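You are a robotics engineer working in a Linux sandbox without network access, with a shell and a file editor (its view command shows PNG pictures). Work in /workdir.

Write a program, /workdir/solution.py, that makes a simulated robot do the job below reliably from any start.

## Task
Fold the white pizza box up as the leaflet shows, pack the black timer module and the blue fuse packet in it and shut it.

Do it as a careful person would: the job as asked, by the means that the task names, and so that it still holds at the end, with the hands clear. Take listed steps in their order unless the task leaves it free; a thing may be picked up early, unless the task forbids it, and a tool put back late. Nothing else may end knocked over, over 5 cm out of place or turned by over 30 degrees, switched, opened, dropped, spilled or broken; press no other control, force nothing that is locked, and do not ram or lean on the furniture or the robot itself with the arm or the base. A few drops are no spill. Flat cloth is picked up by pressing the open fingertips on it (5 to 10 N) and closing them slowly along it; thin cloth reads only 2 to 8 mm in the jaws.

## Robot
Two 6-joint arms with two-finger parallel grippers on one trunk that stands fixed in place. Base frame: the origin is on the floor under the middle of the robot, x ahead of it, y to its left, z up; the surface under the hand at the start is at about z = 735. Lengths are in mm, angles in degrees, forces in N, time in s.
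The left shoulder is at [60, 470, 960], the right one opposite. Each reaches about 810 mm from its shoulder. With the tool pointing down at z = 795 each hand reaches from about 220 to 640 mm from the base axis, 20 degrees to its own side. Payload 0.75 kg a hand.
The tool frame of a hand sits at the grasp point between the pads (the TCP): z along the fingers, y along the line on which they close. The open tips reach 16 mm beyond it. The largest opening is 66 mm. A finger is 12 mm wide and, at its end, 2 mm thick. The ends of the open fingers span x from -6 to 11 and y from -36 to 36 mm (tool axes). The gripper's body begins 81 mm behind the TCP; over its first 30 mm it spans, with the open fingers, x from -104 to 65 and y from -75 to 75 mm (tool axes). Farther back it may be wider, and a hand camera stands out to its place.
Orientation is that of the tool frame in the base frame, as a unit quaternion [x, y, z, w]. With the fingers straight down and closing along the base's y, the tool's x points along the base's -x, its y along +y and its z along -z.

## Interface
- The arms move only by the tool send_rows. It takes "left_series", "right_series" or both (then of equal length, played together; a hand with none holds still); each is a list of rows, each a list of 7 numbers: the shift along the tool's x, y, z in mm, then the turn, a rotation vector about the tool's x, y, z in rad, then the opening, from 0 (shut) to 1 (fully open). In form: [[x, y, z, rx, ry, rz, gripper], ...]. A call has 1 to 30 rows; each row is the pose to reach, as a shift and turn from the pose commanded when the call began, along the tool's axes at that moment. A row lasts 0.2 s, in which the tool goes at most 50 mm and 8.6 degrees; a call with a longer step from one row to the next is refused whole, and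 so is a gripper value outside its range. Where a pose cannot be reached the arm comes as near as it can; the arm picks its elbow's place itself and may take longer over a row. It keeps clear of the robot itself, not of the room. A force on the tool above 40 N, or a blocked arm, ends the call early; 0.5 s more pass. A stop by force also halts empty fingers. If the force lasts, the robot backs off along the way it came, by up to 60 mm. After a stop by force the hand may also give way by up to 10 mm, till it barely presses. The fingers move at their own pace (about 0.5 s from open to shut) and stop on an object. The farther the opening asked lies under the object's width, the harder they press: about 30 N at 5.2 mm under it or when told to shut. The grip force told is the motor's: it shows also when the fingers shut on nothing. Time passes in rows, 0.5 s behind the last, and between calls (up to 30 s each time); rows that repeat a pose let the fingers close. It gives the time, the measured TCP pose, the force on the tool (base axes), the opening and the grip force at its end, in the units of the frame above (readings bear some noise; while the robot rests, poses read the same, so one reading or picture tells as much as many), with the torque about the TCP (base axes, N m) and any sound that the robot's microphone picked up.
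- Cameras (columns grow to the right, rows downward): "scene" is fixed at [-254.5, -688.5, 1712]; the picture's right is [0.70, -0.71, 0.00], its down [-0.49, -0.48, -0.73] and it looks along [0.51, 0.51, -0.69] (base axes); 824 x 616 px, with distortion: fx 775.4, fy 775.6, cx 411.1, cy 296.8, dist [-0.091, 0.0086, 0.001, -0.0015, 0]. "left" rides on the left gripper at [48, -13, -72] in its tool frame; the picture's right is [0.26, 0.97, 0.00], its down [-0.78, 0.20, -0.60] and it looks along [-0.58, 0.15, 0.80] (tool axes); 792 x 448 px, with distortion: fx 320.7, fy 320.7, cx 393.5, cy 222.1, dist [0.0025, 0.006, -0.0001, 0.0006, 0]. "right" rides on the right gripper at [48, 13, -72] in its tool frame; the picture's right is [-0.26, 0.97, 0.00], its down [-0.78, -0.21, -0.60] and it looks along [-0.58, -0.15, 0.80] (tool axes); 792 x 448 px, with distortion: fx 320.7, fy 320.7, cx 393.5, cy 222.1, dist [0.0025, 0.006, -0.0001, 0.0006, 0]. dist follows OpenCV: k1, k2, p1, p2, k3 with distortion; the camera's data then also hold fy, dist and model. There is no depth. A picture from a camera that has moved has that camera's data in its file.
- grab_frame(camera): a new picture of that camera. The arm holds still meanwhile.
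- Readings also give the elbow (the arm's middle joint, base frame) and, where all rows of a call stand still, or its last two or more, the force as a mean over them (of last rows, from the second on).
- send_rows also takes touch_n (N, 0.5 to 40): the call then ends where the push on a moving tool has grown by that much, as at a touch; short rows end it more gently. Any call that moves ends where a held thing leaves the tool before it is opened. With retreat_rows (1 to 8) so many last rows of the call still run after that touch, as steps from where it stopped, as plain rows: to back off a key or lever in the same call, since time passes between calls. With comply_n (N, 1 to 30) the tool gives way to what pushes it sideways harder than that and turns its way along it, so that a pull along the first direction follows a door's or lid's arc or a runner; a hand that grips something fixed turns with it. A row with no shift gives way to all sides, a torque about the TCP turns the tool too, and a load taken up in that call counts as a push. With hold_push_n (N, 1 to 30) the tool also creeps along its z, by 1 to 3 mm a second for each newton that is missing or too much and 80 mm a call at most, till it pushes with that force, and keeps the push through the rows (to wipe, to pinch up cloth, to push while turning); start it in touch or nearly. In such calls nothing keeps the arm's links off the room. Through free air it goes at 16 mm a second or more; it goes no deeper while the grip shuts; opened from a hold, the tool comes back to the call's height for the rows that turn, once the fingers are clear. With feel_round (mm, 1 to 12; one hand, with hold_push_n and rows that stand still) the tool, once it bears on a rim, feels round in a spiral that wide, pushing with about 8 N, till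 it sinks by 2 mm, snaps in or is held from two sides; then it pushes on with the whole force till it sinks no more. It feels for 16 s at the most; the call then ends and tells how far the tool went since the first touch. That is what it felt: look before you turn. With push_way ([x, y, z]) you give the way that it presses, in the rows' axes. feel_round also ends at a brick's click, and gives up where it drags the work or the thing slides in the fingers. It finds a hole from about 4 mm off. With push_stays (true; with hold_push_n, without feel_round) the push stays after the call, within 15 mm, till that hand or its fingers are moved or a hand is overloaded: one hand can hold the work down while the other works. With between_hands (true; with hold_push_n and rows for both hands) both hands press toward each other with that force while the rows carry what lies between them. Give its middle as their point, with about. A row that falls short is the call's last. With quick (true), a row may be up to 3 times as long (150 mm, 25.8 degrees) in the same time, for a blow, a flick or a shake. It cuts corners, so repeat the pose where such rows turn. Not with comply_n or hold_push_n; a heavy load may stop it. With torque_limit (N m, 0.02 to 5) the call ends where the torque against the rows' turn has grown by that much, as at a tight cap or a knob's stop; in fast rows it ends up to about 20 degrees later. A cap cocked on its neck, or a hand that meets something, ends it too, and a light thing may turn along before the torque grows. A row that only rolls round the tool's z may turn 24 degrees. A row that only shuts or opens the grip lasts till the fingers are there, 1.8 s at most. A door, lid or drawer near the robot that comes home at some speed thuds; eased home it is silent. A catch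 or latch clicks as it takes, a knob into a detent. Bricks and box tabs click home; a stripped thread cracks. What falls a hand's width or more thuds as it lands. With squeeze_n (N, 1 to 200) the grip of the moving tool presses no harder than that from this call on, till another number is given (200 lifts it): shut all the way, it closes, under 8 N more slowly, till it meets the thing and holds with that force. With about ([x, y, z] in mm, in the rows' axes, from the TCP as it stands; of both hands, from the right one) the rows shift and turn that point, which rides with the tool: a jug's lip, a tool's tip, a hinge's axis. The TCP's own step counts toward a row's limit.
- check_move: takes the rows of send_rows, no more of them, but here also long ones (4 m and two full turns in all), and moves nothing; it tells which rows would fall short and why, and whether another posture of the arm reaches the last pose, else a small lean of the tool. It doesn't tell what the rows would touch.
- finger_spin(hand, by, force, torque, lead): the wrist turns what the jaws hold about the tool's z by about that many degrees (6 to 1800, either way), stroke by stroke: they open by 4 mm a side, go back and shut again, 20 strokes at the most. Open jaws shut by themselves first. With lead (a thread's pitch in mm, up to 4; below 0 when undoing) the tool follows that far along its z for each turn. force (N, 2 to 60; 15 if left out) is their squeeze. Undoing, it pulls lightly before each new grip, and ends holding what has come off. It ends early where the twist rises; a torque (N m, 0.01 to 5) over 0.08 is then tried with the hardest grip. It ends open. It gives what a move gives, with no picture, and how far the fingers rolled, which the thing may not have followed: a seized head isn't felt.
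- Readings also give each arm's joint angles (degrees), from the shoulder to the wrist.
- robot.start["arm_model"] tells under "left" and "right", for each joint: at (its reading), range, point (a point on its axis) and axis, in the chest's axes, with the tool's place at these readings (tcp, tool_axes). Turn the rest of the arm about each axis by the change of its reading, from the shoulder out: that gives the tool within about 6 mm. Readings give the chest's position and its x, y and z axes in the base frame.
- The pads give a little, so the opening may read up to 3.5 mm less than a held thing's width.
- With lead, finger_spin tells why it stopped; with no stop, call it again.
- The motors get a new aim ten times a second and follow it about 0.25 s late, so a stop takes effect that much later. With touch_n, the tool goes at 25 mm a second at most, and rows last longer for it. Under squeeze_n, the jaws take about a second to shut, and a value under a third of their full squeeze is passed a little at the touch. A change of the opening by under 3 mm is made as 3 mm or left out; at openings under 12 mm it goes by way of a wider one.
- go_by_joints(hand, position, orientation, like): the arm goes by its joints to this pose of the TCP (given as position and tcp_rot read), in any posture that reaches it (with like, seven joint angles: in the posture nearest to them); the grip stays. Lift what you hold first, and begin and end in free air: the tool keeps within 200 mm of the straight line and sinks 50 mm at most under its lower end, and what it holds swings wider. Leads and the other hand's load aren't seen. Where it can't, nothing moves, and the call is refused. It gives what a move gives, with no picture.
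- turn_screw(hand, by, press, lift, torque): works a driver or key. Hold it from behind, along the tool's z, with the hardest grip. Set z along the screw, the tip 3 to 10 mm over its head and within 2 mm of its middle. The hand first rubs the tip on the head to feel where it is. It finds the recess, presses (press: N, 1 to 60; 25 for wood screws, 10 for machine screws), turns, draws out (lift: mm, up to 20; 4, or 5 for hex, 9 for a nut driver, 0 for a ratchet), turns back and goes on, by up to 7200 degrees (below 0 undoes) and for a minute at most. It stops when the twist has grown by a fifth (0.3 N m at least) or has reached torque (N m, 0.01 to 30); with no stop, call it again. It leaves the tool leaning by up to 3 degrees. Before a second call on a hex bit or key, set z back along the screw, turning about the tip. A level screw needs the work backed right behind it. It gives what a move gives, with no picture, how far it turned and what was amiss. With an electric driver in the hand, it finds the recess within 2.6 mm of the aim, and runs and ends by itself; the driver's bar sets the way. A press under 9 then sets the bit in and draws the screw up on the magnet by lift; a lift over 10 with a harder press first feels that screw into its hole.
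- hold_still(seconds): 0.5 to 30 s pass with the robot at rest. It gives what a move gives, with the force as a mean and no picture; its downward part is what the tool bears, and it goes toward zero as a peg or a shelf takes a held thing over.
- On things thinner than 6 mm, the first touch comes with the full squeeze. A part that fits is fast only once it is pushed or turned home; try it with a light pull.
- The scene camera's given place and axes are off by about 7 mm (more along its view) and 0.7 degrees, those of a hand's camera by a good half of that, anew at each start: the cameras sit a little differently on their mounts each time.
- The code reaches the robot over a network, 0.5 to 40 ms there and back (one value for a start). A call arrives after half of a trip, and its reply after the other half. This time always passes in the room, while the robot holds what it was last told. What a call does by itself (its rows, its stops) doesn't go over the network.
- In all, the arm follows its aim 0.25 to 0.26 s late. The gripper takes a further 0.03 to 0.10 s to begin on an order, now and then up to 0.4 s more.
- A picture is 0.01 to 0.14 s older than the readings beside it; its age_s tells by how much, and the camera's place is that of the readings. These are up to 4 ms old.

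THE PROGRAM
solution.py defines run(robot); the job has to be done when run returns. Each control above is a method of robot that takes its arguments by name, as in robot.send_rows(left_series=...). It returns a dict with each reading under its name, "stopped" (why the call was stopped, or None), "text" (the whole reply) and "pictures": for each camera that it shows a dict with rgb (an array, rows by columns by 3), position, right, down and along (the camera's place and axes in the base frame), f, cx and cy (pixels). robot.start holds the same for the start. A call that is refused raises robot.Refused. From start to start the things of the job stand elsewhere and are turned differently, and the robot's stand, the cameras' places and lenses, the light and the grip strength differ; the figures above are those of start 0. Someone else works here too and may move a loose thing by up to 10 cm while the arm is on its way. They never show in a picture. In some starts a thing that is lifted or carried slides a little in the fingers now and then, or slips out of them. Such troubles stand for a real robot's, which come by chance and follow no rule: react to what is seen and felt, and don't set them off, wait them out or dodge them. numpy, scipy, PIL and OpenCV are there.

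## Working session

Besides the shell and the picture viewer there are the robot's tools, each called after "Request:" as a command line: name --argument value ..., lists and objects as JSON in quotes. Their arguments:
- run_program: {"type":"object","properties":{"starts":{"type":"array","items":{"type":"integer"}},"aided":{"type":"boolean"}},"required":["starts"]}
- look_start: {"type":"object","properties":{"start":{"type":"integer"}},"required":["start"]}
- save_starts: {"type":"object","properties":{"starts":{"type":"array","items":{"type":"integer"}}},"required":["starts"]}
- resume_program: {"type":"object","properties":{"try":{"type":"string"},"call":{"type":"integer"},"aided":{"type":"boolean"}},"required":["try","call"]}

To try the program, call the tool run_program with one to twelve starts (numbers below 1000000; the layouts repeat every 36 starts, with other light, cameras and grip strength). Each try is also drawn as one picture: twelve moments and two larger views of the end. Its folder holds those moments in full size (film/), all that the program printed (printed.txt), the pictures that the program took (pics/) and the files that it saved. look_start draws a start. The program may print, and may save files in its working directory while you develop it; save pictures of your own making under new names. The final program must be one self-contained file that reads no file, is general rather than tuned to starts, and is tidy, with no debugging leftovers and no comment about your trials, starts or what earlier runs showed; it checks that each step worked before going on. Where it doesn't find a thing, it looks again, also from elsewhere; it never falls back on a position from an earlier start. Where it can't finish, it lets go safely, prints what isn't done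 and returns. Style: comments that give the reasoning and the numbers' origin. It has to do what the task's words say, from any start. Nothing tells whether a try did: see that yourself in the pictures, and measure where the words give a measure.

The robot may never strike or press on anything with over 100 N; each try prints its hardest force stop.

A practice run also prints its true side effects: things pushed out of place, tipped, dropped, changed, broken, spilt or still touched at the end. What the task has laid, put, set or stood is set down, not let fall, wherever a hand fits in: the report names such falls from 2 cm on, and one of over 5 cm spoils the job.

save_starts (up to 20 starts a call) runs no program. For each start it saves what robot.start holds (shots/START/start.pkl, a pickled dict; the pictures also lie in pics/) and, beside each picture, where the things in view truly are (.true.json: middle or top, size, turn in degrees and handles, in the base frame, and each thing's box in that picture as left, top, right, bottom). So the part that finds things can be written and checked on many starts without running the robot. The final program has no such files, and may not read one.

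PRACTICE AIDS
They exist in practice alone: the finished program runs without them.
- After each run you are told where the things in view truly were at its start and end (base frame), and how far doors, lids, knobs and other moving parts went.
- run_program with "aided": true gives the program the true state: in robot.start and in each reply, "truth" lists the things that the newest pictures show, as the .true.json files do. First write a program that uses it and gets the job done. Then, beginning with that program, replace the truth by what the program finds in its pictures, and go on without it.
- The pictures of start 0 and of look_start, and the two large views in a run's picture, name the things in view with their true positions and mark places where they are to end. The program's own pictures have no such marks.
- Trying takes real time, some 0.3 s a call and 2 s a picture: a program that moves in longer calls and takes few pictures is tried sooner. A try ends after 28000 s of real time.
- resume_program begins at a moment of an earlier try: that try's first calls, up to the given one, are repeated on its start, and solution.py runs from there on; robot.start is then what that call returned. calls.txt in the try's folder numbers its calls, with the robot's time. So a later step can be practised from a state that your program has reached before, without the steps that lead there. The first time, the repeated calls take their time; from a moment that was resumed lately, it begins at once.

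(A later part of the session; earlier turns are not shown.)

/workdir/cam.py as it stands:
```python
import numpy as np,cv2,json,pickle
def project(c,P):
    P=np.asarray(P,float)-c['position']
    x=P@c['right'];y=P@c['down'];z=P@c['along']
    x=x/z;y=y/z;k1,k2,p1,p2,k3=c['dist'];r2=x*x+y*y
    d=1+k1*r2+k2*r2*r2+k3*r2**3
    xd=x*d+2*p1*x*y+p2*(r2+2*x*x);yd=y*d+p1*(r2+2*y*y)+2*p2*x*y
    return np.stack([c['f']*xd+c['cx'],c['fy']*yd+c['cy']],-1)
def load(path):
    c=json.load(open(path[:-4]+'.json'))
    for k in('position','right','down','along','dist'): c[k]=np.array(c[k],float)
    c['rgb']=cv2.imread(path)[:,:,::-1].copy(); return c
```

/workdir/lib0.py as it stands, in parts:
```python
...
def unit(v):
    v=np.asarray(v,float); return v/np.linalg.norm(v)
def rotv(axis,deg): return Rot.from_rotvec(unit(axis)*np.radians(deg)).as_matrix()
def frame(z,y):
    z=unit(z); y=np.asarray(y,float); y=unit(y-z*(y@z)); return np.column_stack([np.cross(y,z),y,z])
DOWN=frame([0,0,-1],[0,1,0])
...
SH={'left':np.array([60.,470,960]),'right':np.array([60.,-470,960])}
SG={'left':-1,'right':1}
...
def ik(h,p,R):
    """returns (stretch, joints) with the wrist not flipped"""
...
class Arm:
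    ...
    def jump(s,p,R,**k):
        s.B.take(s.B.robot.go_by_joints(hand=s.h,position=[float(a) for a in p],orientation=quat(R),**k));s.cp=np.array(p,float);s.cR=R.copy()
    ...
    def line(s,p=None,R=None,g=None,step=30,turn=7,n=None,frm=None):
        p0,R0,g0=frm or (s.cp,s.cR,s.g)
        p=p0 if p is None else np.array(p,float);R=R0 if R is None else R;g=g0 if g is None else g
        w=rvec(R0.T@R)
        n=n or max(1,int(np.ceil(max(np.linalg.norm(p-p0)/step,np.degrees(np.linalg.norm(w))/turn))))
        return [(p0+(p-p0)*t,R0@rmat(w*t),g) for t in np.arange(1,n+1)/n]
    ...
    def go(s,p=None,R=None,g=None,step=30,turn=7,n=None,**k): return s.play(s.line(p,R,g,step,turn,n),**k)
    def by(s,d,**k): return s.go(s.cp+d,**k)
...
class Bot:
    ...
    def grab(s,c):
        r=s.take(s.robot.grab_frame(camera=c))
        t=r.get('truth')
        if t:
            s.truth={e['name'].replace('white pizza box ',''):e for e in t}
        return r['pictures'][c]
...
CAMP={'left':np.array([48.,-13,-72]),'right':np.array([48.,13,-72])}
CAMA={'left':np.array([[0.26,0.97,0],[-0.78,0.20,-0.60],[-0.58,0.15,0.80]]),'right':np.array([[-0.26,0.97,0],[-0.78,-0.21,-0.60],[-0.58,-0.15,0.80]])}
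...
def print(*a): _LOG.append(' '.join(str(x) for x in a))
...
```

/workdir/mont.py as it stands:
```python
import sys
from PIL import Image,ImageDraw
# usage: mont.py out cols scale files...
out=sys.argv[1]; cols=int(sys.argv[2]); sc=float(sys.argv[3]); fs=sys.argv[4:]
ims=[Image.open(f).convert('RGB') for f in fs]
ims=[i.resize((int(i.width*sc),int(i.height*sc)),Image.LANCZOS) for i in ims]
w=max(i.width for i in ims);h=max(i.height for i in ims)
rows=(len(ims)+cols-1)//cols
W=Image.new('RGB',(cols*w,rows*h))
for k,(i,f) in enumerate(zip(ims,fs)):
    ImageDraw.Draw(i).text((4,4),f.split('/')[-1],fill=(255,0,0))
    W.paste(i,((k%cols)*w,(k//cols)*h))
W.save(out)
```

Request:
run_program --starts '[0]' --aided true

```text
start 0: the program ran to its end; ended at 54 s after 77 calls; force stops 0; side effects: ship box lid is still touched; picture: runs/007_start0/film.png
truly, at the start (base frame, mm): white pizza box middle [403.0, -40.0, 736.0], turned -6.0 degrees; black timer module middle [387.0, -299.0, 752.0], turned -108.0 degrees; white pizza box inside top [403.0, -38.0, 738.0], turned -6.0 degrees; white pizza box left back ear middle [300.0, 55.0, 736.0], turned to 0.0 degrees (shut 90.0, open 0.0); white pizza box back wall middle [413.0, 43.0, 736.0], turned to -0.0 degrees (shut 90.0, open 0.0); white pizza box left lid wing middle [320.0, 135.0, 736.0], turned to 0.0 degrees (shut 90.0, open 0.0); white pizza box left side middle [291.0, -27.0, 736.0], turned to 0.0 degrees (shut 90.0, open 0.0); white pizza box lid middle [421.0, 121.0, 736.0], turned to -0.0 degrees (shut 90.0, open 0.0); small goods board middle [345.0, -284.0, 739.0], turned -108.0 degrees; white pizza box lid flap middle [430.0, 194.0, 736.0], turned to 0.0 degrees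 (shut 90.0, open 0.0); white pizza box left front ear middle [281.0, -112.0, 736.0], turned to -0.0 degrees (shut 90.0, open 0.0); white pizza box front wall middle [394.0, -122.0, 736.0], turned to -0.0 degrees (shut 90.0, open 0.0); white pizza box right back ear middle [525.0, 30.0, 736.0], turned to 0.0 degrees (shut 90.0, open 0.0); yellow towel middle [559.0, -437.0, 759.0], its own corners [[577.0, -353.0, 738.0], [633.0, -443.0, 740.0], [591.0, -587.0, 748.0], [582.0, -372.0, 775.0]], 24% lying open; white pizza box right lid wing middle [524.0, 112.0, 736.0], turned to 0.0 degrees (shut 90.0, open 0.0); white pizza box right side middle [516.0, -52.0, 736.0], turned to 0.0 degrees (shut 90.0, open 0.0)
truly, at the end (base frame, mm): white pizza box middle [404.0, -37.0, 737.0], turned -7.0 degrees; black timer module middle [387.0, -299.0, 752.0], turned -108.0 degrees; blue fuse packet middle [311.0, -273.0, 752.0], turned -108.0 degrees; white pizza box back wall middle [414.0, 45.0, 736.0], turned to -0.0 degrees (shut 90.0, open 0.0); white pizza box lid middle [424.0, 123.0, 736.0], turned to 0.0 degrees (shut 90.0, open 0.0); white pizza box left back ear middle [302.0, 59.0, 737.0], turned to 0.0 degrees (shut 90.0, open 0.0); white pizza box left lid wing middle [322.0, 138.0, 737.0], turned to 0.1 degrees (shut 90.0, open 0.0); white pizza box lid flap middle [433.0, 196.0, 737.0], turned to 0.7 degrees (shut 90.0, open 0.0); white pizza box left side middle [292.0, -23.0, 737.0], turned to 0.0 degrees (shut 90.0, open 0.0); white pizza box right back ear middle [526.0, 31.0, 737.0], turned to 0.0 degrees (shut 90.0, open 0.0); white pizza box right lid wing middle [526.0, 113.0, 737.0], turned to 0.0 degrees (shut 90.0, open 0.0); white pizza box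 right side middle [517.0, -51.0, 737.0], turned to 0.0 degrees (shut 90.0, open 0.0); white pizza box front wall middle [394.0, -120.0, 737.0], turned to 0.0 degrees (shut 90.0, open 0.0); white pizza box left front ear middle [282.0, -108.0, 737.0], turned to 0.0 degrees (shut 90.0, open 0.0); white pizza box wall top middle [391.0, -145.0, 737.0], turned to 0.0 degrees (shut 90.0, open 0.0); white pizza box inner wall middle [388.0, -169.0, 737.0], turned to -0.0 degrees (shut 90.0, open 0.0)
truly, parts that move: white pizza box left back ear turns from 90 (shut) to 0 (open) degrees: 0 at the start, 0 to 0 on the way, 0 at the end; white pizza box back wall turns from 90 (shut) to 0 (open) degrees: -0 at the start, -0 to -0 on the way, -0 at the end; white pizza box left lid wing turns from 90 (shut) to 0 (open) degrees: 0 at the start, 0 to 0.1 on the way, 0.1 at the end; white pizza box left side turns from 90 (shut) to 0 (open) degrees: 0 at the start, 0 to 0 on the way, 0 at the end; white pizza box lid turns from 90 (shut) to 0 (open) degrees: -0 at the start, -0 to 0.9 on the way, 0 at the end; white pizza box lid flap turns from 90 (shut) to 0 (open) degrees: 0 at the start, 0 to 0.7 on the way, 0.7 at the end; white pizza box left front ear turns from 90 (shut) to 0 (open) degrees: -0 at the start, -0 to -0 on the way, 0 at the end; white pizza box front wall turns from 90 (shut) to 0 (open) degrees: -0 at the start, -0 to -0 on the way, 0 at the end
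```

```bash
cd /workdir; D=$(ls -d runs/*|tail -1); ls $D; sed -E 's/(bw|fw|lbe|lfe|llw|ls|rbe|rfe|rlw|rs|wt|iw)=-?0 //g' $D/log.txt | cut -c1-130
```

```text
calls.txt
film
film.png
log.txt
pics
printed.txt
rec.pkl
solution.py
landed r cmd [383.5  77.  761.6] meas [381.4  72.7 755.6] dR [-1.   0.5  0. ] F [-2.2 -4.8  5.5] w 0.0
r cmd [379.5  70.1 751.6] meas [381.9  73.5 755.5] dR [ 0.6 -0.4 -0. ] F [ 0.7  1.9 10.1] w 0.0
l cmd [410.8 215.  795.3] meas [405.7 218.1 789.2] dR [0.7 1.3 0.3] F [-2.   1.4  1.5] w 66.0
landed l cmd [410.8 215.  781.3] meas [405.4 218.  779.7] dR [ 0.4  1.1 -0.1] F [-5.5  5.   9.8] w 65.5
l=0 lf=-0 | [405.0, -36.0, 737.0] -7.0 t0
l cmd [410.4 212.  783.8] meas [405.4 218.  779.8] dR [ 0.3  1.2 -0.1] F [-6.2  4.8  7.7] w 65.5
l cmd [410.1 209.  783.8] meas [405.6 218.  779.7] dR [0.5 1.3 0.3] F [-6.4  7.7  8.3] w 65.5
l cmd [409.7 206.1 783.8] meas [405.5 218.1 779.7] dR [0.5 1.4 0.4] F [-7.4  9.9 10.9] w 65.5
l cmd [409.4 203.1 783.8] meas [405.7 218.1 779.6] dR [0.5 1.5 0.6] F [-10.   12.2  15.6] w 65.5
l cmd [409.1 200.1 783.8] meas [405.9 217.9 779.5] dR [0.6 1.7 0.9] F [-10.9  14.9  17.7] w 65.5
l cmd [408.7 197.1 783.8] meas [406.7 216.9 779.6] dR [0.6 1.8 1.2] F [-10.   15.5  17.4] w 65.5
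l cmd [408.4 194.1 783.8] meas [408.2 215.1 779.7] dR [0.6 1.8 1.6] F [-10.4  17.6  19.7] w 65.5
l cmd [408.  191.1 783.8] meas [411.2 211.6 779.8] dR [0.5 1.4 1.9] F [-8.2 15.4 16.5] w 65.7
l cmd [407.7 188.2 783.8] meas [411.7 210.4 779.9] dR [0.6 1.4 2.2] F [-8.6 17.1 17.8] w 65.8
l=0 lf=-0 | [405.0, -36.0, 737.0] -7.0 t0
l cmd [407.6 187.2 786.8] meas [411.4 203.8 779.8] dR [0.9 0.7 1.7] F [-1.   7.4  3.7] w 66.0
l=0 lf=-0 | [405.0, -37.0, 737.0] -7.0 t0
l cmd [407.5 186.2 789.8] meas [411.5 203.8 779.8] dR [1.  1.  1.9] F [0.2 7.1 2. ] w 66.0
l=0 lf=-0 | [405.0, -37.0, 737.0] -7.0 t0
l cmd [407.4 185.2 792.8] meas [411.  203.6 779.7] dR [1.2 1.3 2.1] F [0.3 6.3 0.1] w 66.0
l=0 lf=-0 | [404.0, -37.0, 737.0] -7.0 t0
l cmd [407.2 184.2 795.8] meas [410.7 203.5 779.4] dR [1.4 1.5 2.1] F [ 2.2  6.  -1.5] w 66.0
l=0 lf=-0 | [405.0, -37.0, 737.0] -7.0 t0
l cmd [407.1 183.2 798.8] meas [410.2 203.2 781.6] dR [1.6 1.4 1.9] F [ 2.2  7.6 -4.4] w 66.0
l=1 lf=0 | [404.0, -37.0, 737.0] -7.0 t0
l cmd [407.  182.2 801.8] meas [398.2 185.7 787.7] dR [ 1.2  1.6 -0.4] F [ 0.1 -0.3 -1.9] w 66.0
l=0 lf=1 | [404.0, -37.0, 737.0] -7.0 t0
l cmd [406.9 181.2 804.8] meas [398.5 185.4 789.4] dR [ 1.1  1.8 -0.2] F [-0.4  0.3 -2.5] w 66.0
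l=0 lf=1 | [404.0, -37.0, 737.0] -7.0 t0
l cmd [406.8 180.2 807.8] meas [399.1 185.4 792.6] dR [ 1.1  1.7 -0.1] F [-0.1  0.1 -2.3] w 66.0
l=0 lf=1 | [404.0, -37.0, 737.0] -7.0 t0
l cmd [406.2 175.3 808.8] meas [397.6 180.9 793.5] dR [1. 2. 0.] F [-1.9  0.6 -2.9] w 66.0
l=0 lf=1 | [404.0, -37.0, 737.0] -7.0 t0
l cmd [405.7 170.3 809.8] meas [398.5 176.6 795.2] dR [ 1.   2.  -0.1] F [-0.8  0.3 -0.4] w 66.0
l=0 lf=1 | [404.0, -37.0, 737.0] -7.0 t0
l cmd [405.1 165.3 810.8] meas [397.5 171.6 796.1] dR [ 1.1  1.8 -0.2] F [-1.3  0.7 -1.1] w 66.0
l=0 lf=1 | [404.0, -37.0, 737.0] -7.0 t0
l cmd [404.5 160.3 811.8] meas [396.2 167.1 796.7] dR [ 1.2  1.8 -0.3] F [-0.9  0.4 -2. ] w 66.0
l=0 lf=1 | [404.0, -37.0, 737.0] -7.0 t0
l cmd [404.  155.4 812.8] meas [395.4 161.5 798.1] dR [ 1.2  1.6 -0.3] F [-1.1  1.  -1. ] w 66.0
l=0 lf=1 | [404.0, -37.0, 737.0] -7.0 t0
l cmd [403.4 150.4 813.8] meas [395.3 157.7 799.3] dR [ 1.2  1.7 -0.1] F [-0.4  0.7 -0.7] w 66.0
l=0 lf=1 | [404.0, -37.0, 737.0] -7.0 t0
l cmd [402.8 145.4 814.8] meas [395.  152.1 800.9] dR [ 1.1  1.5 -0.3] F [-1.6 -0.1 -0.2] w 66.0
l=0 lf=1 | [404.0, -37.0, 737.0] -7.0 t0
l cmd [402.3 140.5 815.8] meas [394.4 147.1 802.2] dR [ 1.1  1.4 -0.2] F [-1.6  1.  -1.1] w 66.0
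l=0 lf=1 | [404.0, -37.0, 737.0] -7.0 t0
l cmd [401.7 135.5 816.8] meas [394.8 142.5 804.1] dR [ 1.1  1.3 -0.2] F [-2.1  0.6  0.2] w 66.0
l=0 lf=1 | [404.0, -37.0, 737.0] -7.0 t0
l cmd [401.1 130.5 817.8] meas [395.3 137.3 806.1] dR [ 0.9  1.3 -0. ] F [-1.3  0.7  0.1] w 66.0
l=0 lf=1 | [404.0, -37.0, 737.0] -7.0 t0
l cmd [400.6 125.6 818.8] meas [394.3 131.7 808. ] dR [ 0.9  1.1 -0.2] F [-1.8  1.2  0.3] w 66.0
l=0 lf=1 | [404.0, -37.0, 737.0] -7.0 t0
l cmd [400.  120.6 819.8] meas [394.3 126.9 809.9] dR [ 0.9  1.  -0.2] F [-2.5  1.9  0.8] w 66.0
l=0 lf=1 | [404.0, -37.0, 737.0] -7.0 t0
l=0 lf=1 | [404.0, -37.0, 737.0] -7.0 t0
l=0 lf=1 | [404.0, -37.0, 737.0] -7.0 t0
```

```bash
cd /workdir; python3 - <<'EOF'
from PIL import Image
import glob
fs=sorted(glob.glob('runs/007_start0/pics/*_left.png'))[1:9]
W=Image.new('RGB',(1600,800))
for k,f in enumerate(fs):
    W.paste(Image.open(f).crop((440,130,560,250)).resize((400,400),Image.LANCZOS),((k%4)*400,(k//4)*400))
W.save('tmp/a.png');print(fs)
EOF
```

```text
['runs/007_start0/pics/026_left.png', 'runs/007_start0/pics/038_left.png', 'runs/007_start0/pics/040_left.png', 'runs/007_start0/pics/042_left.png', 'runs/007_start0/pics/044_left.png', 'runs/007_start0/pics/046_left.png', 'runs/007_start0/pics/048_left.png', 'runs/007_start0/pics/050_left.png']
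```

View /workdir/tmp/a.png

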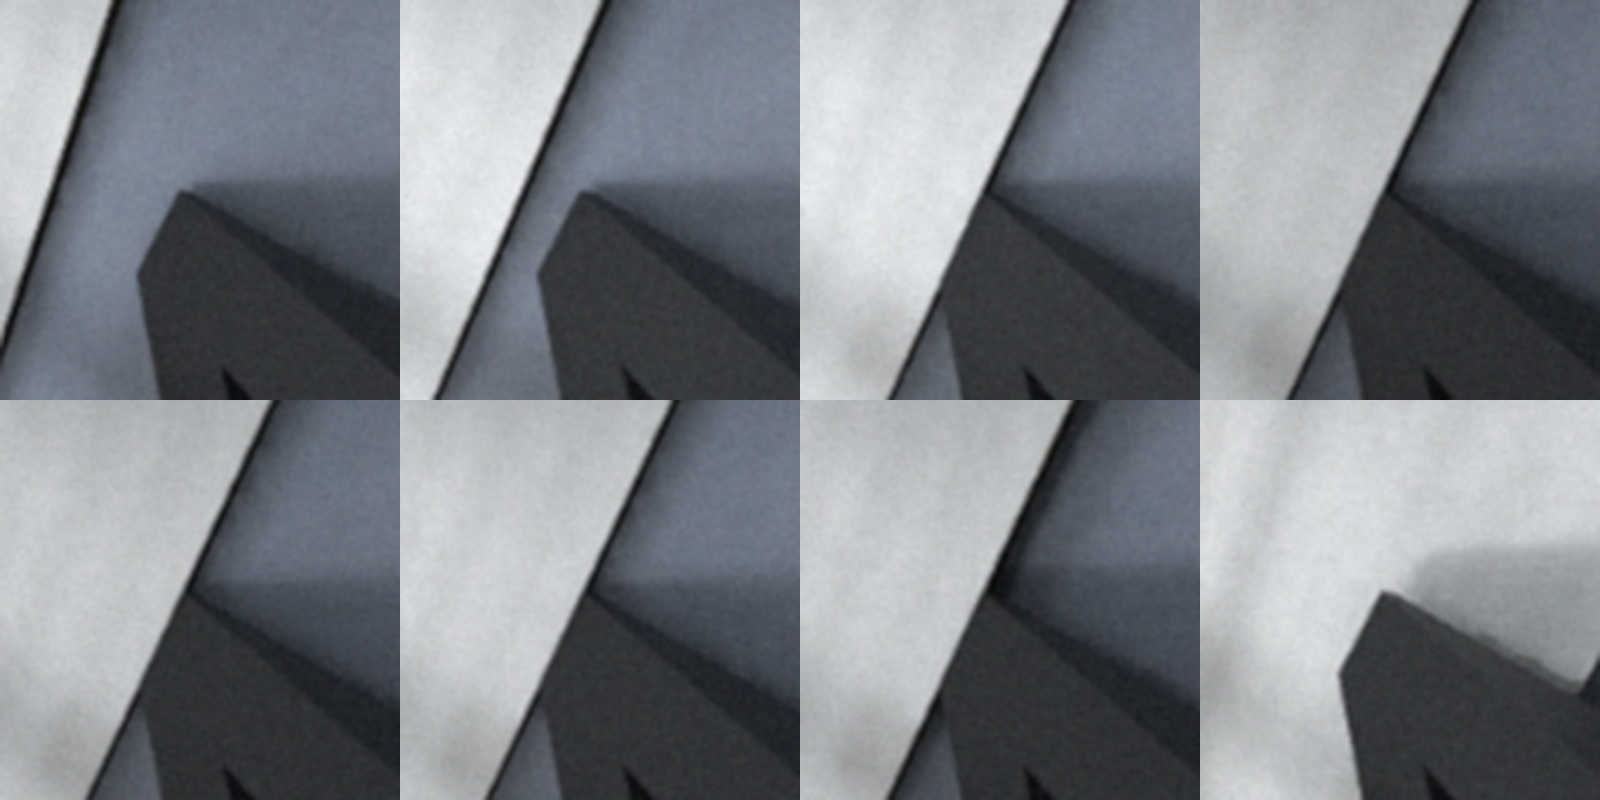

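```bash
cd /workdir; cat > exp.py <<'EOF'
def main(robot):
    B=Bot(robot);L,R=B.L,B.Rt
    T={e['name']:e for e in robot.start['truth']};c=np.array(T['white pizza box']['centre'])
    rng=np.random.default_rng(1)
    for A,O in((L,R),(R,L)):
        O.jump([250,SG[O.h]*-380,1000],DOWN)
        k=0
        while k<26:
            tip=np.array([c[0]+rng.uniform(-100,110),c[1]+rng.uniform(-140,240),735+rng.uniform(50,130)])
            d=unit((tip-SH[A.h])*[1,1,0]);d=rotv(Z,rng.uniform(-70,70))@d
            t=np.radians(rng.uniform(0,50))
            RR=frame(-Z*np.cos(t)+d*np.sin(t),np.cross(Z,d))@rotv(Z,rng.choice([0,0,90,-90,180])+rng.uniform(-25,25))
            p=tip-RR[:,2]*16
            l,q=ik(A.h,p,RR)
            if l>590 or abs(q[4])>100 or abs(q[6])>165 or q[5]>115 or q[5]<12: continue
            body=np.array([[x,y,z] for x in(-104,65) for y in(-75,75) for z in(-81,-111)])@RR.T+p
            if body[:,2].min()<790 or body[:,0].max()>c[0]+150 or body[:,0].min()<200: continue
            cp=p+RR@CAMP[A.h];al=RR@CAMA[A.h][2];hit=cp+al*(738-cp[2])/al[2]
            if al[2]>-0.5 or abs(hit[0]-c[0])>130 or not -130<hit[1]-c[1]<220: continue
            try:
                A.by(Z*50)
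                A.jump(p+Z*40,RR,like=list(map(float,q)))
            except robot.Refused as e: print('ref',e);continue
            A.go(p+unit(rng.normal(size=3))*15);A.go(p,n=3)
            B.grab(A.h);k+=1
        A.by(Z*60)
    B.grab('scene')
EOF
cat lib0.py exp.py > solution.py
```

```text
(no output)
```

Request:
run_program --starts '[0,33]' --aided true

```text
start 0: the program ran to its end; ended at 277 s after 265 calls; force stops 0; side effects: none; picture: runs/008_start0/film.png
truly, at the start (base frame, mm): white pizza box middle [403.0, -40.0, 736.0], turned -6.0 degrees; black timer module middle [387.0, -299.0, 752.0], turned -108.0 degrees; white pizza box inside top [403.0, -38.0, 738.0], turned -6.0 degrees; white pizza box left back ear middle [300.0, 55.0, 736.0], turned to 0.0 degrees (shut 90.0, open 0.0); white pizza box back wall middle [413.0, 43.0, 736.0], turned to -0.0 degrees (shut 90.0, open 0.0); white pizza box left lid wing middle [320.0, 135.0, 736.0], turned to 0.0 degrees (shut 90.0, open 0.0); white pizza box left side middle [291.0, -27.0, 736.0], turned to 0.0 degrees (shut 90.0, open 0.0); white pizza box lid middle [421.0, 121.0, 736.0], turned to -0.0 degrees (shut 90.0, open 0.0); small goods board middle [345.0, -284.0, 739.0], turned -108.0 degrees; white pizza box lid flap middle [430.0, 194.0, 736.0], turned to 0.0 degrees (shut 90.0, open 0.0); white pizza box left front ear middle [281.0, -112.0, 736.0], turned to -0.0 degrees (shut 90.0, open 0.0); white pizza box front wall middle [394.0, -122.0, 736.0], turned to -0.0 degrees (shut 90.0, open 0.0); white pizza box right back ear middle [525.0, 30.0, 736.0], turned to 0.0 degrees (shut 90.0, open 0.0); yellow towel middle [559.0, -437.0, 759.0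], its own corners [[577.0, -353.0, 738.0], [633.0, -443.0, 740.0], [591.0, -587.0, 748.0], [582.0, -372.0, 775.0]], 24% lying open; white pizza box right lid wing middle [524.0, 112.0, 736.0], turned to 0.0 degrees (shut 90.0, open 0.0); white pizza box right side middle [516.0, -52.0, 736.0], turned to 0.0 degrees (shut 90.0, open 0.0)
truly, at the end (base frame, mm): white pizza box middle [403.0, -40.0, 736.0], turned -6.0 degrees; black timer module middle [387.0, -299.0, 752.0], turned -108.0 degrees; blue fuse packet middle [311.0, -273.0, 752.0], turned -108.0 degrees; white pizza box back wall middle [413.0, 43.0, 736.0], turned to -0.0 degrees (shut 90.0, open 0.0); white pizza box left back ear middle [300.0, 55.0, 736.0], turned to 0.0 degrees (shut 90.0, open 0.0); white pizza box lid middle [421.0, 121.0, 736.0], turned to -0.0 degrees (shut 90.0, open 0.0); white pizza box left lid wing middle [320.0, 135.0, 736.0], turned to 0.0 degrees (shut 90.0, open 0.0); white pizza box left side middle [291.0, -27.0, 736.0], turned to 0.0 degrees (shut 90.0, open 0.0); white pizza box lid flap middle [430.0, 194.0, 736.0], turned to 0.0 degrees (shut 90.0, open 0.0); white pizza box right back ear middle [525.0, 30.0, 736.0], turned to 0.0 degrees (shut 90.0, open 0.0); white pizza box right lid wing middle [524.0, 112.0, 736.0], turned to 0.0 degrees (shut 90.0, open 0.0); white pizza box right side middle [516.0, -52.0, 736.0], turned to 0.0 degrees (shut 90.0, open 0.0); white pizza box front wall middle [394.0, -122.0, 736.0], turned to -0.0 degrees (shut 90.0, open 0.0); white pizza box left front ear middle [281.0, -112.0, 736.0], turned to -0.0 degrees (shut 90.0, open 0.0); white pizza box wall top middle [391.0, -147.0, 736.0], turned to -0.0 degrees (shut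 90.0, open 0.0); white pizza box inner wall middle [388.0, -171.0, 736.0], turned to 0.0 degrees (shut 90.0, open 0.0)
truly, parts that move: white pizza box left back ear turns from 90 (shut) to 0 (open) degrees: 0 at the start, 0 to 0 on the way, 0 at the end; white pizza box back wall turns from 90 (shut) to 0 (open) degrees: -0 at the start, -0 to -0 on the way, -0 at the end; white pizza box left lid wing turns from 90 (shut) to 0 (open) degrees: 0 at the start, 0 to 0 on the way, 0 at the end; white pizza box left side turns from 90 (shut) to 0 (open) degrees: 0 at the start, 0 to 0 on the way, 0 at the end; white pizza box lid turns from 90 (shut) to 0 (open) degrees: -0 at the start, -0 to -0 on the way, -0 at the end; white pizza box lid flap turns from 90 (shut) to 0 (open) degrees: 0 at the start, 0 to 0 on the way, 0 at the end; white pizza box left front ear turns from 90 (shut) to 0 (open) degrees: -0 at the start, -0 to -0 on the way, -0 at the end; white pizza box front wall turns from 90 (shut) to 0 (open) degrees: -0 at the start, -0 to -0 on the way, -0 at the end

start 33: the program ran to its end; ended at 271 s after 265 calls; force stops 0; side effects: none; picture: runs/008_start33/film.png
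truly, at the start (base frame, mm): white pizza box middle [401.0, 39.0, 736.0], turned -3.0 degrees; black timer module middle [427.0, -329.0, 752.0], turned -172.0 degrees; white pizza box inside top [401.0, 41.0, 738.0], turned -3.0 degrees; blue fuse packet middle [416.0, -250.0, 752.0], turned -172.0 degrees; white pizza box left side middle [288.0, 46.0, 736.0], turned to 0.0 degrees (shut 90.0, open 0.0); white pizza box left back ear middle [293.0, 128.0, 736.0], turned to 0.0 degrees (shut 90.0, open 0.0); white pizza box back wall middle [405.0, 122.0, 736.0], turned to -0.0 degrees (shut 90.0, open 0.0); white pizza box front wall middle [396.0, -44.0, 736.0], turned to -0.0 degrees (shut 90.0, open 0.0); white pizza box left front ear middle [283.0, -39.0, 736.0], turned to -0.0 degrees (shut 90.0, open 0.0); white pizza box wall top middle [394.0, -69.0, 736.0], turned to -0.0 degrees (shut 90.0, open 0.0); white pizza box inner wall middle [393.0, -93.0, 736.0], turned to 0.0 degrees (shut 90.0, open 0.0); white pizza box left lid wing middle [308.0, 209.0, 736.0], turned to 0.0 degrees (shut 90.0, open 0.0); white pizza box lid middle [410.0, 200.0, 736.0], turned to -0.0 degrees (shut 90.0, open 0.0); white pizza box right side middle [514.0, 32.0, 736.0], turned to 0.0 degrees (shut 90.0, open 0.0); small goods board middle [421.0, -284.0, 739.0], turned -172.0 degrees; white pizza box right back ear middle [518.0, 115.0, 736.0], turned to 0.0 degrees (shut 90.0, open 0.0)
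truly, at the end (base frame, mm): white pizza box middle [401.0, 39.0, 736.0], turned -3.0 degrees; black timer module middle [427.0, -329.0, 752.0], turned -172.0 degrees; white pizza box inside top [401.0, 41.0, 738.0], turned -3.0 degrees; blue fuse packet middle [416.0, -250.0, 752.0], turned -172.0 degrees; white pizza box front wall middle [396.0, -44.0, 736.0], turned to -0.0 degrees (shut 90.0, open 0.0); white pizza box wall top middle [394.0, -69.0, 736.0], turned to -0.0 degrees (shut 90.0, open 0.0); white pizza box inner wall middle [393.0, -93.0, 736.0], turned to 0.0 degrees (shut 90.0, open 0.0); white pizza box left front ear middle [283.0, -39.0, 736.0], turned to -0.0 degrees (shut 90.0, open 0.0); white pizza box right front ear middle [508.0, -53.0, 736.0], turned to -0.0 degrees (shut 90.0, open 0.0); white pizza box left side middle [288.0, 46.0, 736.0], turned to 0.0 degrees (shut 90.0, open 0.0); white pizza box right side middle [514.0, 32.0, 736.0], turned to 0.0 degrees (shut 90.0, open 0.0); white pizza box back wall middle [405.0, 122.0, 736.0], turned to -0.0 degrees (shut 90.0, open 0.0); white pizza box left back ear middle [293.0, 128.0, 736.0], turned to 0.0 degrees (shut 90.0, open 0.0); white pizza box right back ear middle [518.0, 115.0, 736.0], turned to 0.0 degrees (shut 90.0, open 0.0); white pizza box lid middle [410.0, 200.0, 736.0], turned to -0.0 degrees (shut 90.0, open 0.0); small goods board middle [421.0, -284.0, 739.0], turned -172.0 degrees
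truly, parts that move: white pizza box left side turns from 90 (shut) to 0 (open) degrees: 0 at the start, 0 to 0 on the way, 0 at the end; white pizza box left back ear turns from 90 (shut) to 0 (open) degrees: 0 at the start, 0 to 0 on the way, 0 at the end; white pizza box back wall turns from 90 (shut) to 0 (open) degrees: -0 at the start, -0 to -0 on the way, -0 at the end; white pizza box front wall turns from 90 (shut) to 0 (open) degrees: -0 at the start, -0 to -0 on the way, -0 at the end; white pizza box left front ear turns from 90 (shut) to 0 (open) degrees: -0 at the start, -0 to -0 on the way, -0 at the end; white pizza box wall top turns from 90 (shut) to 0 (open) degrees: -0 at the start, -0 to -0 on the way, -0 at the end; white pizza box inner wall turns from 90 (shut) to 0 (open) degrees: 0 at the start, 0 to 0 on the way, 0 at the end; white pizza box left lid wing turns from 90 (shut) to 0 (open) degrees: 0 at the start, 0 to 0 on the way, 0 at the end
```

```bash
cd /workdir
cat > idk.py <<'EOF'
from lib0 import *
from builtins import print
np.set_printoptions(precision=3)
IDX=[0,1,3,4,5,6]
def chain(h,q):
    s=SG[h];R0=rotv(Z,s*q[0]);R1=R0@rotv(Y,q[1]);e=SH[h]+R1@[59.5,0,300];R2=R1@rotv(Y,q[3]);w=e+R2@[0,0,300]
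    R3=R2@rotv(Z,s*q[4]);R4=R3@rotv(Y,q[5]);R=R4@rotv(Z,s*q[6]);p=w+200*R[:,2]
    ax=np.array([s*Z,R0@Y,R0@Y,s*R2[:,2],R3@Y,s*R[:,2]]);pt=np.array([SH[h],SH[h],e,w,w,w])
    return p,R,ax,pt
def data(fn,h):
    out=[]
    for r in pickle.load(open(fn,'rb')):
        if r['kind'][0] in('grab',) or h not in r['kind'] or r['r']['stopped']: continue
        q=np.array(r['r'][h+'_joint angles']);l,qc=ik(h,*r['cmd'][h][:2])
        if l>600 or abs(q-qc).max()>10: continue
        p,R,ax,pt=chain(h,q);F=np.array(r['r'][h+'_ft_force']);M=np.array(r['r'][h+'_moment'])
        tau=np.cross(ax,(p-pt)/1000)@F+ax@M
        e,w=pt[2],pt[3]
        g=lambda x,j:np.cross(ax[j],(x-pt[j])/1000)@(-Z)
        G=np.array([[g(e,j) if j<2 else 0,g(w,j) if j<3 else 0,g(w+100*R[:,2],j),g(w+100*R[:,0],j)-g(w,j)] for j in range(6)])
        out.append(((q-qc)[IDX],tau,G,r['kind'][0]=='jump'))
    return out
if __name__=='__main__':
  for fns in(['runs/008_start0/rec.pkl','runs/007_start0/rec.pkl'],['runs/008_start33/rec.pkl']):
    for h in('left','right'):
        D=sum([data(f,h) for f in fns],[]);print(h,len(D))
        for j in range(6):
            y=np.array([d[0][j] for d in D]);A=np.array([[d[1][j],*d[2][j],1] for d in D])
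            r=least_squares(lambda c:np.r_[A@c-y,c*1e-3],np.zeros(6),loss='soft_l1',f_scale=0.1);c=r.x
            print(j,c,'K',round(57.3/c[0],1),'res',np.std(A@c-y).round(2),'dq',y.mean().round(2),y.std().round(2),'tau pct',np.percentile(A[:,0],[10,30,70,90]))
EOF
python3 idk.py
```

```text
left 147
0 [ 0.763  0.     0.     0.     0.    -0.109] K 75.1 res 0.33 dq -0.23 0.68 tau pct [-0.66  -0.177  0.164  0.388]
1 [ 0.41  -3.564 11.771 -6.884 -4.741 -0.464] K 139.6 res 0.68 dq 1.1 0.81 tau pct [-0.872 -0.17   0.611  1.053]
2 [ 0.392 -0.    -4.971  5.778  0.472  0.224] K 146.0 res 0.31 dq 0.67 0.54 tau pct [-1.127 -0.183  0.993  1.707]
3 [ 0.637 -0.    -0.     5.886 -2.122  0.01 ] K 89.9 res 0.21 dq -0.15 0.36 tau pct [-0.409 -0.127  0.032  0.119]
4 [ 0.102 -0.     0.     2.711 -0.888  0.023] K 562.5 res 0.29 dq 0.06 0.3 tau pct [-0.841 -0.234  0.595  1.225]
5 [ 2.811  0.     0.     0.     3.1   -0.022] K 20.4 res 0.3 dq -0.02 0.36 tau pct [-0.046 -0.023  0.035  0.077]
right 117
0 [0.465 0.    0.    0.    0.    0.016] K 123.1 res 0.27 dq -0.01 0.29 tau pct [-0.442 -0.172  0.186  0.382]
1 [ 0.576 -4.199  4.172  0.957  1.676 -0.559] K 99.5 res 0.67 dq 1.1 0.74 tau pct [-0.698 -0.187  0.536  0.98 ]
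2 [ 0.447  0.     1.912  1.282  0.604 -0.385] K 128.1 res 0.33 dq 0.59 0.55 tau pct [-1.018 -0.441  0.784  1.342]
3 [-0.551 -0.    -0.     7.182 -1.244 -0.054] K -104.0 res 0.23 dq -0.08 0.28 tau pct [-0.138 -0.063  0.051  0.145]
4 [-0.109  0.    -0.     7.455 -1.612 -0.069] K -525.4 res 0.28 dq 0.06 0.32 tau pct [-0.762 -0.152  0.38   0.939]
5 [ 7.583 -0.     0.    -0.     2.822 -0.003] K 7.6 res 0.28 dq -0.03 0.44 tau pct [-0.062 -0.033  0.033  0.053]
left 106
0 [ 0.26   0.     0.     0.     0.    -0.026] K 220.0 res 0.22 dq -0.0 0.23 tau pct [-0.387 -0.079  0.157  0.362]
1 [ 0.704 -3.167  1.206  2.445 -0.025 -0.079] K 81.4 res 0.66 dq 1.08 0.75 tau pct [-0.736 -0.273  0.684  0.98 ]
2 [ 0.5    0.     3.245 -0.573  0.398 -0.124] K 114.6 res 0.31 dq 0.6 0.61 tau pct [-1.299 -0.714  0.775  1.368]
3 [-0.554  0.    -0.     7.255 -0.536  0.011] K -103.4 res 0.19 dq 0.0 0.25 tau pct [-0.14  -0.073  0.078  0.181]
4 [-0.048 -0.     0.     4.567 -0.319 -0.057] K -1202.1 res 0.25 dq -0.04 0.26 tau pct [-0.88  -0.196  0.237  1.019]
5 [ 5.972  0.    -0.     0.    -2.847 -0.043] K 9.6 res 0.29 dq -0.04 0.36 tau pct [-0.047 -0.025  0.022  0.046]
right 106
0 [ 0.325  0.     0.     0.     0.    -0.034] K 176.1 res 0.27 dq -0.02 0.28 tau pct [-0.447 -0.208  0.183  0.481]
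1 [ 0.776 -0.212  2.693 -1.071 -0.758  0.403] K 73.9 res 0.62 dq 1.25 0.74 tau pct [-0.658 -0.213  0.549  0.959]
2 [ 0.438 -0.     3.842  2.588  0.496 -1.278] K 130.8 res 0.32 dq 0.55 0.51 tau pct [-1.    -0.48   0.623  1.303]
3 [-0.368  0.    -0.     8.935 -0.565 -0.002] K -155.7 res 0.23 dq -0.08 0.3 tau pct [-0.166 -0.086  0.061  0.137]
4 [-0.016 -0.    -0.     3.479 -0.808  0.022] K -3522.5 res 0.27 dq 0.07 0.28 tau pct [-0.692 -0.193  0.148  0.933]
5 [ 7.6    0.     0.     0.     1.065 -0.035] K 7.5 res 0.3 dq -0.05 0.43 tau pct [-0.058 -0.034  0.023  0.051]
```

```bash
cd /workdir; cat > idk2.py <<'EOF'
from idk import *
def data2(fn,h):
    out=[];prev=None
    for r in pickle.load(open(fn,'rb')):
        if r['kind'][0] in('grab',) or h not in r['kind']: continue
        q=np.array(r['r'][h+'_joint angles']);l,qc=ik(h,*r['cmd'][h][:2])
        if l>600 or abs(q-qc).max()>10: prev=None;continue
        p,R,ax,pt=chain(h,q);F=np.array(r['r'][h+'_ft_force']);M=np.array(r['r'][h+'_moment'])
        tau=np.cross(ax,(p-pt)/1000)@F+ax@M
        e,w=pt[2],pt[3]
        g=lambda x,j:np.cross(ax[j],(x-pt[j])/1000)@(-Z)
        G=np.array([[g(e,j) if j<2 else 0,g(w,j)-(g(e,j) if j<2 else 0) if j<3 else 0,g(w+100*R[:,2],j)-g(w,j),g(w+100*R[:,0],j)-g(w,j)] for j in range(6)])
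        if prev is not None: out.append(((q-qc)[IDX],tau,G,r['kind'][0]=='jump',(qc-prev[0])[IDX],(q-prev[1])[IDX],qc[IDX]))
        prev=qc,q
    return out
if __name__=='__main__':
  from PIL import Image,ImageDraw
  im=Image.new('RGB',(1800,1000),'white');dr=ImageDraw.Draw(im)
  for k,(fn,h) in enumerate([('runs/008_start0/rec.pkl','left'),('runs/008_start0/rec.pkl','right'),('runs/008_start33/rec.pkl','left'),('runs/008_start33/rec.pkl','right')]):
    D=data2(fn,h);print(fn,h)
    for j in range(6):
        E=[d for d in D if abs(d[5][j])>0.5]
        y=np.array([d[0][j] for d in E]);A=np.array([[np.sign(d[5][j]),*d[2][j],1] for d in E])
        c=least_squares(lambda c:np.r_[A@c-y,c*1e-2],np.zeros(6),loss='soft_l1',f_scale=0.1).x
        t=np.array([d[1][j] for d in E])
        print(j,c,'res',np.std(A@c-y).round(2),'taufric',np.mean(t*A[:,0]).round(2))
        ox,oy=150+300*j,125+250*k;dr.line([ox-140,oy,ox+140,oy],'gray');dr.line([ox,oy-120,ox,oy+120],'gray')
        for d in D:
            x=ox+np.arcsinh(d[5][j]*2)*25;yy=oy-(d[0][j]-d[2][j]@c[1:5]-c[5])*60
            dr.ellipse([x-2,yy-2,x+2,yy+2],'red' if d[3] else 'blue')
  im.save('tmp/a.png')
EOF
python3 idk2.py
```

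```text
runs/008_start0/rec.pkl left
0 [-0.223  0.     0.     0.     0.     0.03 ] res 0.09 taufric -0.07
1 [-0.783  3.954  0.393 -0.039 -0.45   0.263] res 0.18 taufric -0.27
2 [-0.512  0.     2.616  2.697  0.794 -0.195] res 0.25 taufric -0.97
3 [-0.16   0.     0.     6.827 -1.788 -0.037] res 0.18 taufric -0.0
4 [-0.163  0.     0.     2.962 -0.972 -0.004] res 0.2 taufric 0.14
5 [-0.31   0.    -0.    -0.    -0.111  0.006] res 0.19 taufric -0.03
runs/008_start0/rec.pkl right
0 [-0.323  0.     0.     0.     0.     0.016] res 0.07 taufric -0.22
1 [-0.738  3.68  -1.28   0.344  0.36   0.741] res 0.16 taufric -0.35
2 [-0.502  0.     1.838  0.701 -0.065  0.024] res 0.24 taufric -0.87
3 [-0.152  0.     0.     6.836 -0.956 -0.011] res 0.23 taufric 0.05
4 [-0.226 -0.     0.     3.836 -1.507 -0.022] res 0.2 taufric 0.27
5 [-0.411 -0.    -0.     0.     1.407 -0.057] res 0.23 taufric -0.04
runs/008_start33/rec.pkl left
0 [-0.212  0.     0.     0.     0.     0.038] res 0.09 taufric -0.06
1 [-0.755  3.814 -0.059  1.008 -0.394  0.335] res 0.13 taufric -0.35
2 [-0.565 -0.     2.483  0.611 -0.176 -0.06 ] res 0.21 taufric -1.0
3 [-0.168  0.    -0.     5.347 -0.925  0.018] res 0.17 taufric 0.06
4 [-0.133 -0.    -0.     4.691 -0.635 -0.087] res 0.21 taufric 0.21
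5 [-0.285 -0.    -0.    -0.    -1.715 -0.07 ] res 0.24 taufric -0.03
runs/008_start33/rec.pkl right
0 [-0.27   0.     0.     0.     0.     0.022] res 0.1 taufric -0.15
1 [-0.784  4.015  0.397  2.652 -0.455  0.177] res 0.14 taufric -0.35
2 [-0.459 -0.     1.852 -0.489  0.273  0.005] res 0.23 taufric -0.79
3 [-0.17  -0.    -0.     7.227 -1.188 -0.014] res 0.21 taufric 0.04
4 [-0.179  0.    -0.     3.861 -1.474 -0.029] res 0.2 taufric 0.15
5 [-0.419 -0.    -0.     0.     2.588 -0.024] res 0.22 taufric -0.03
```

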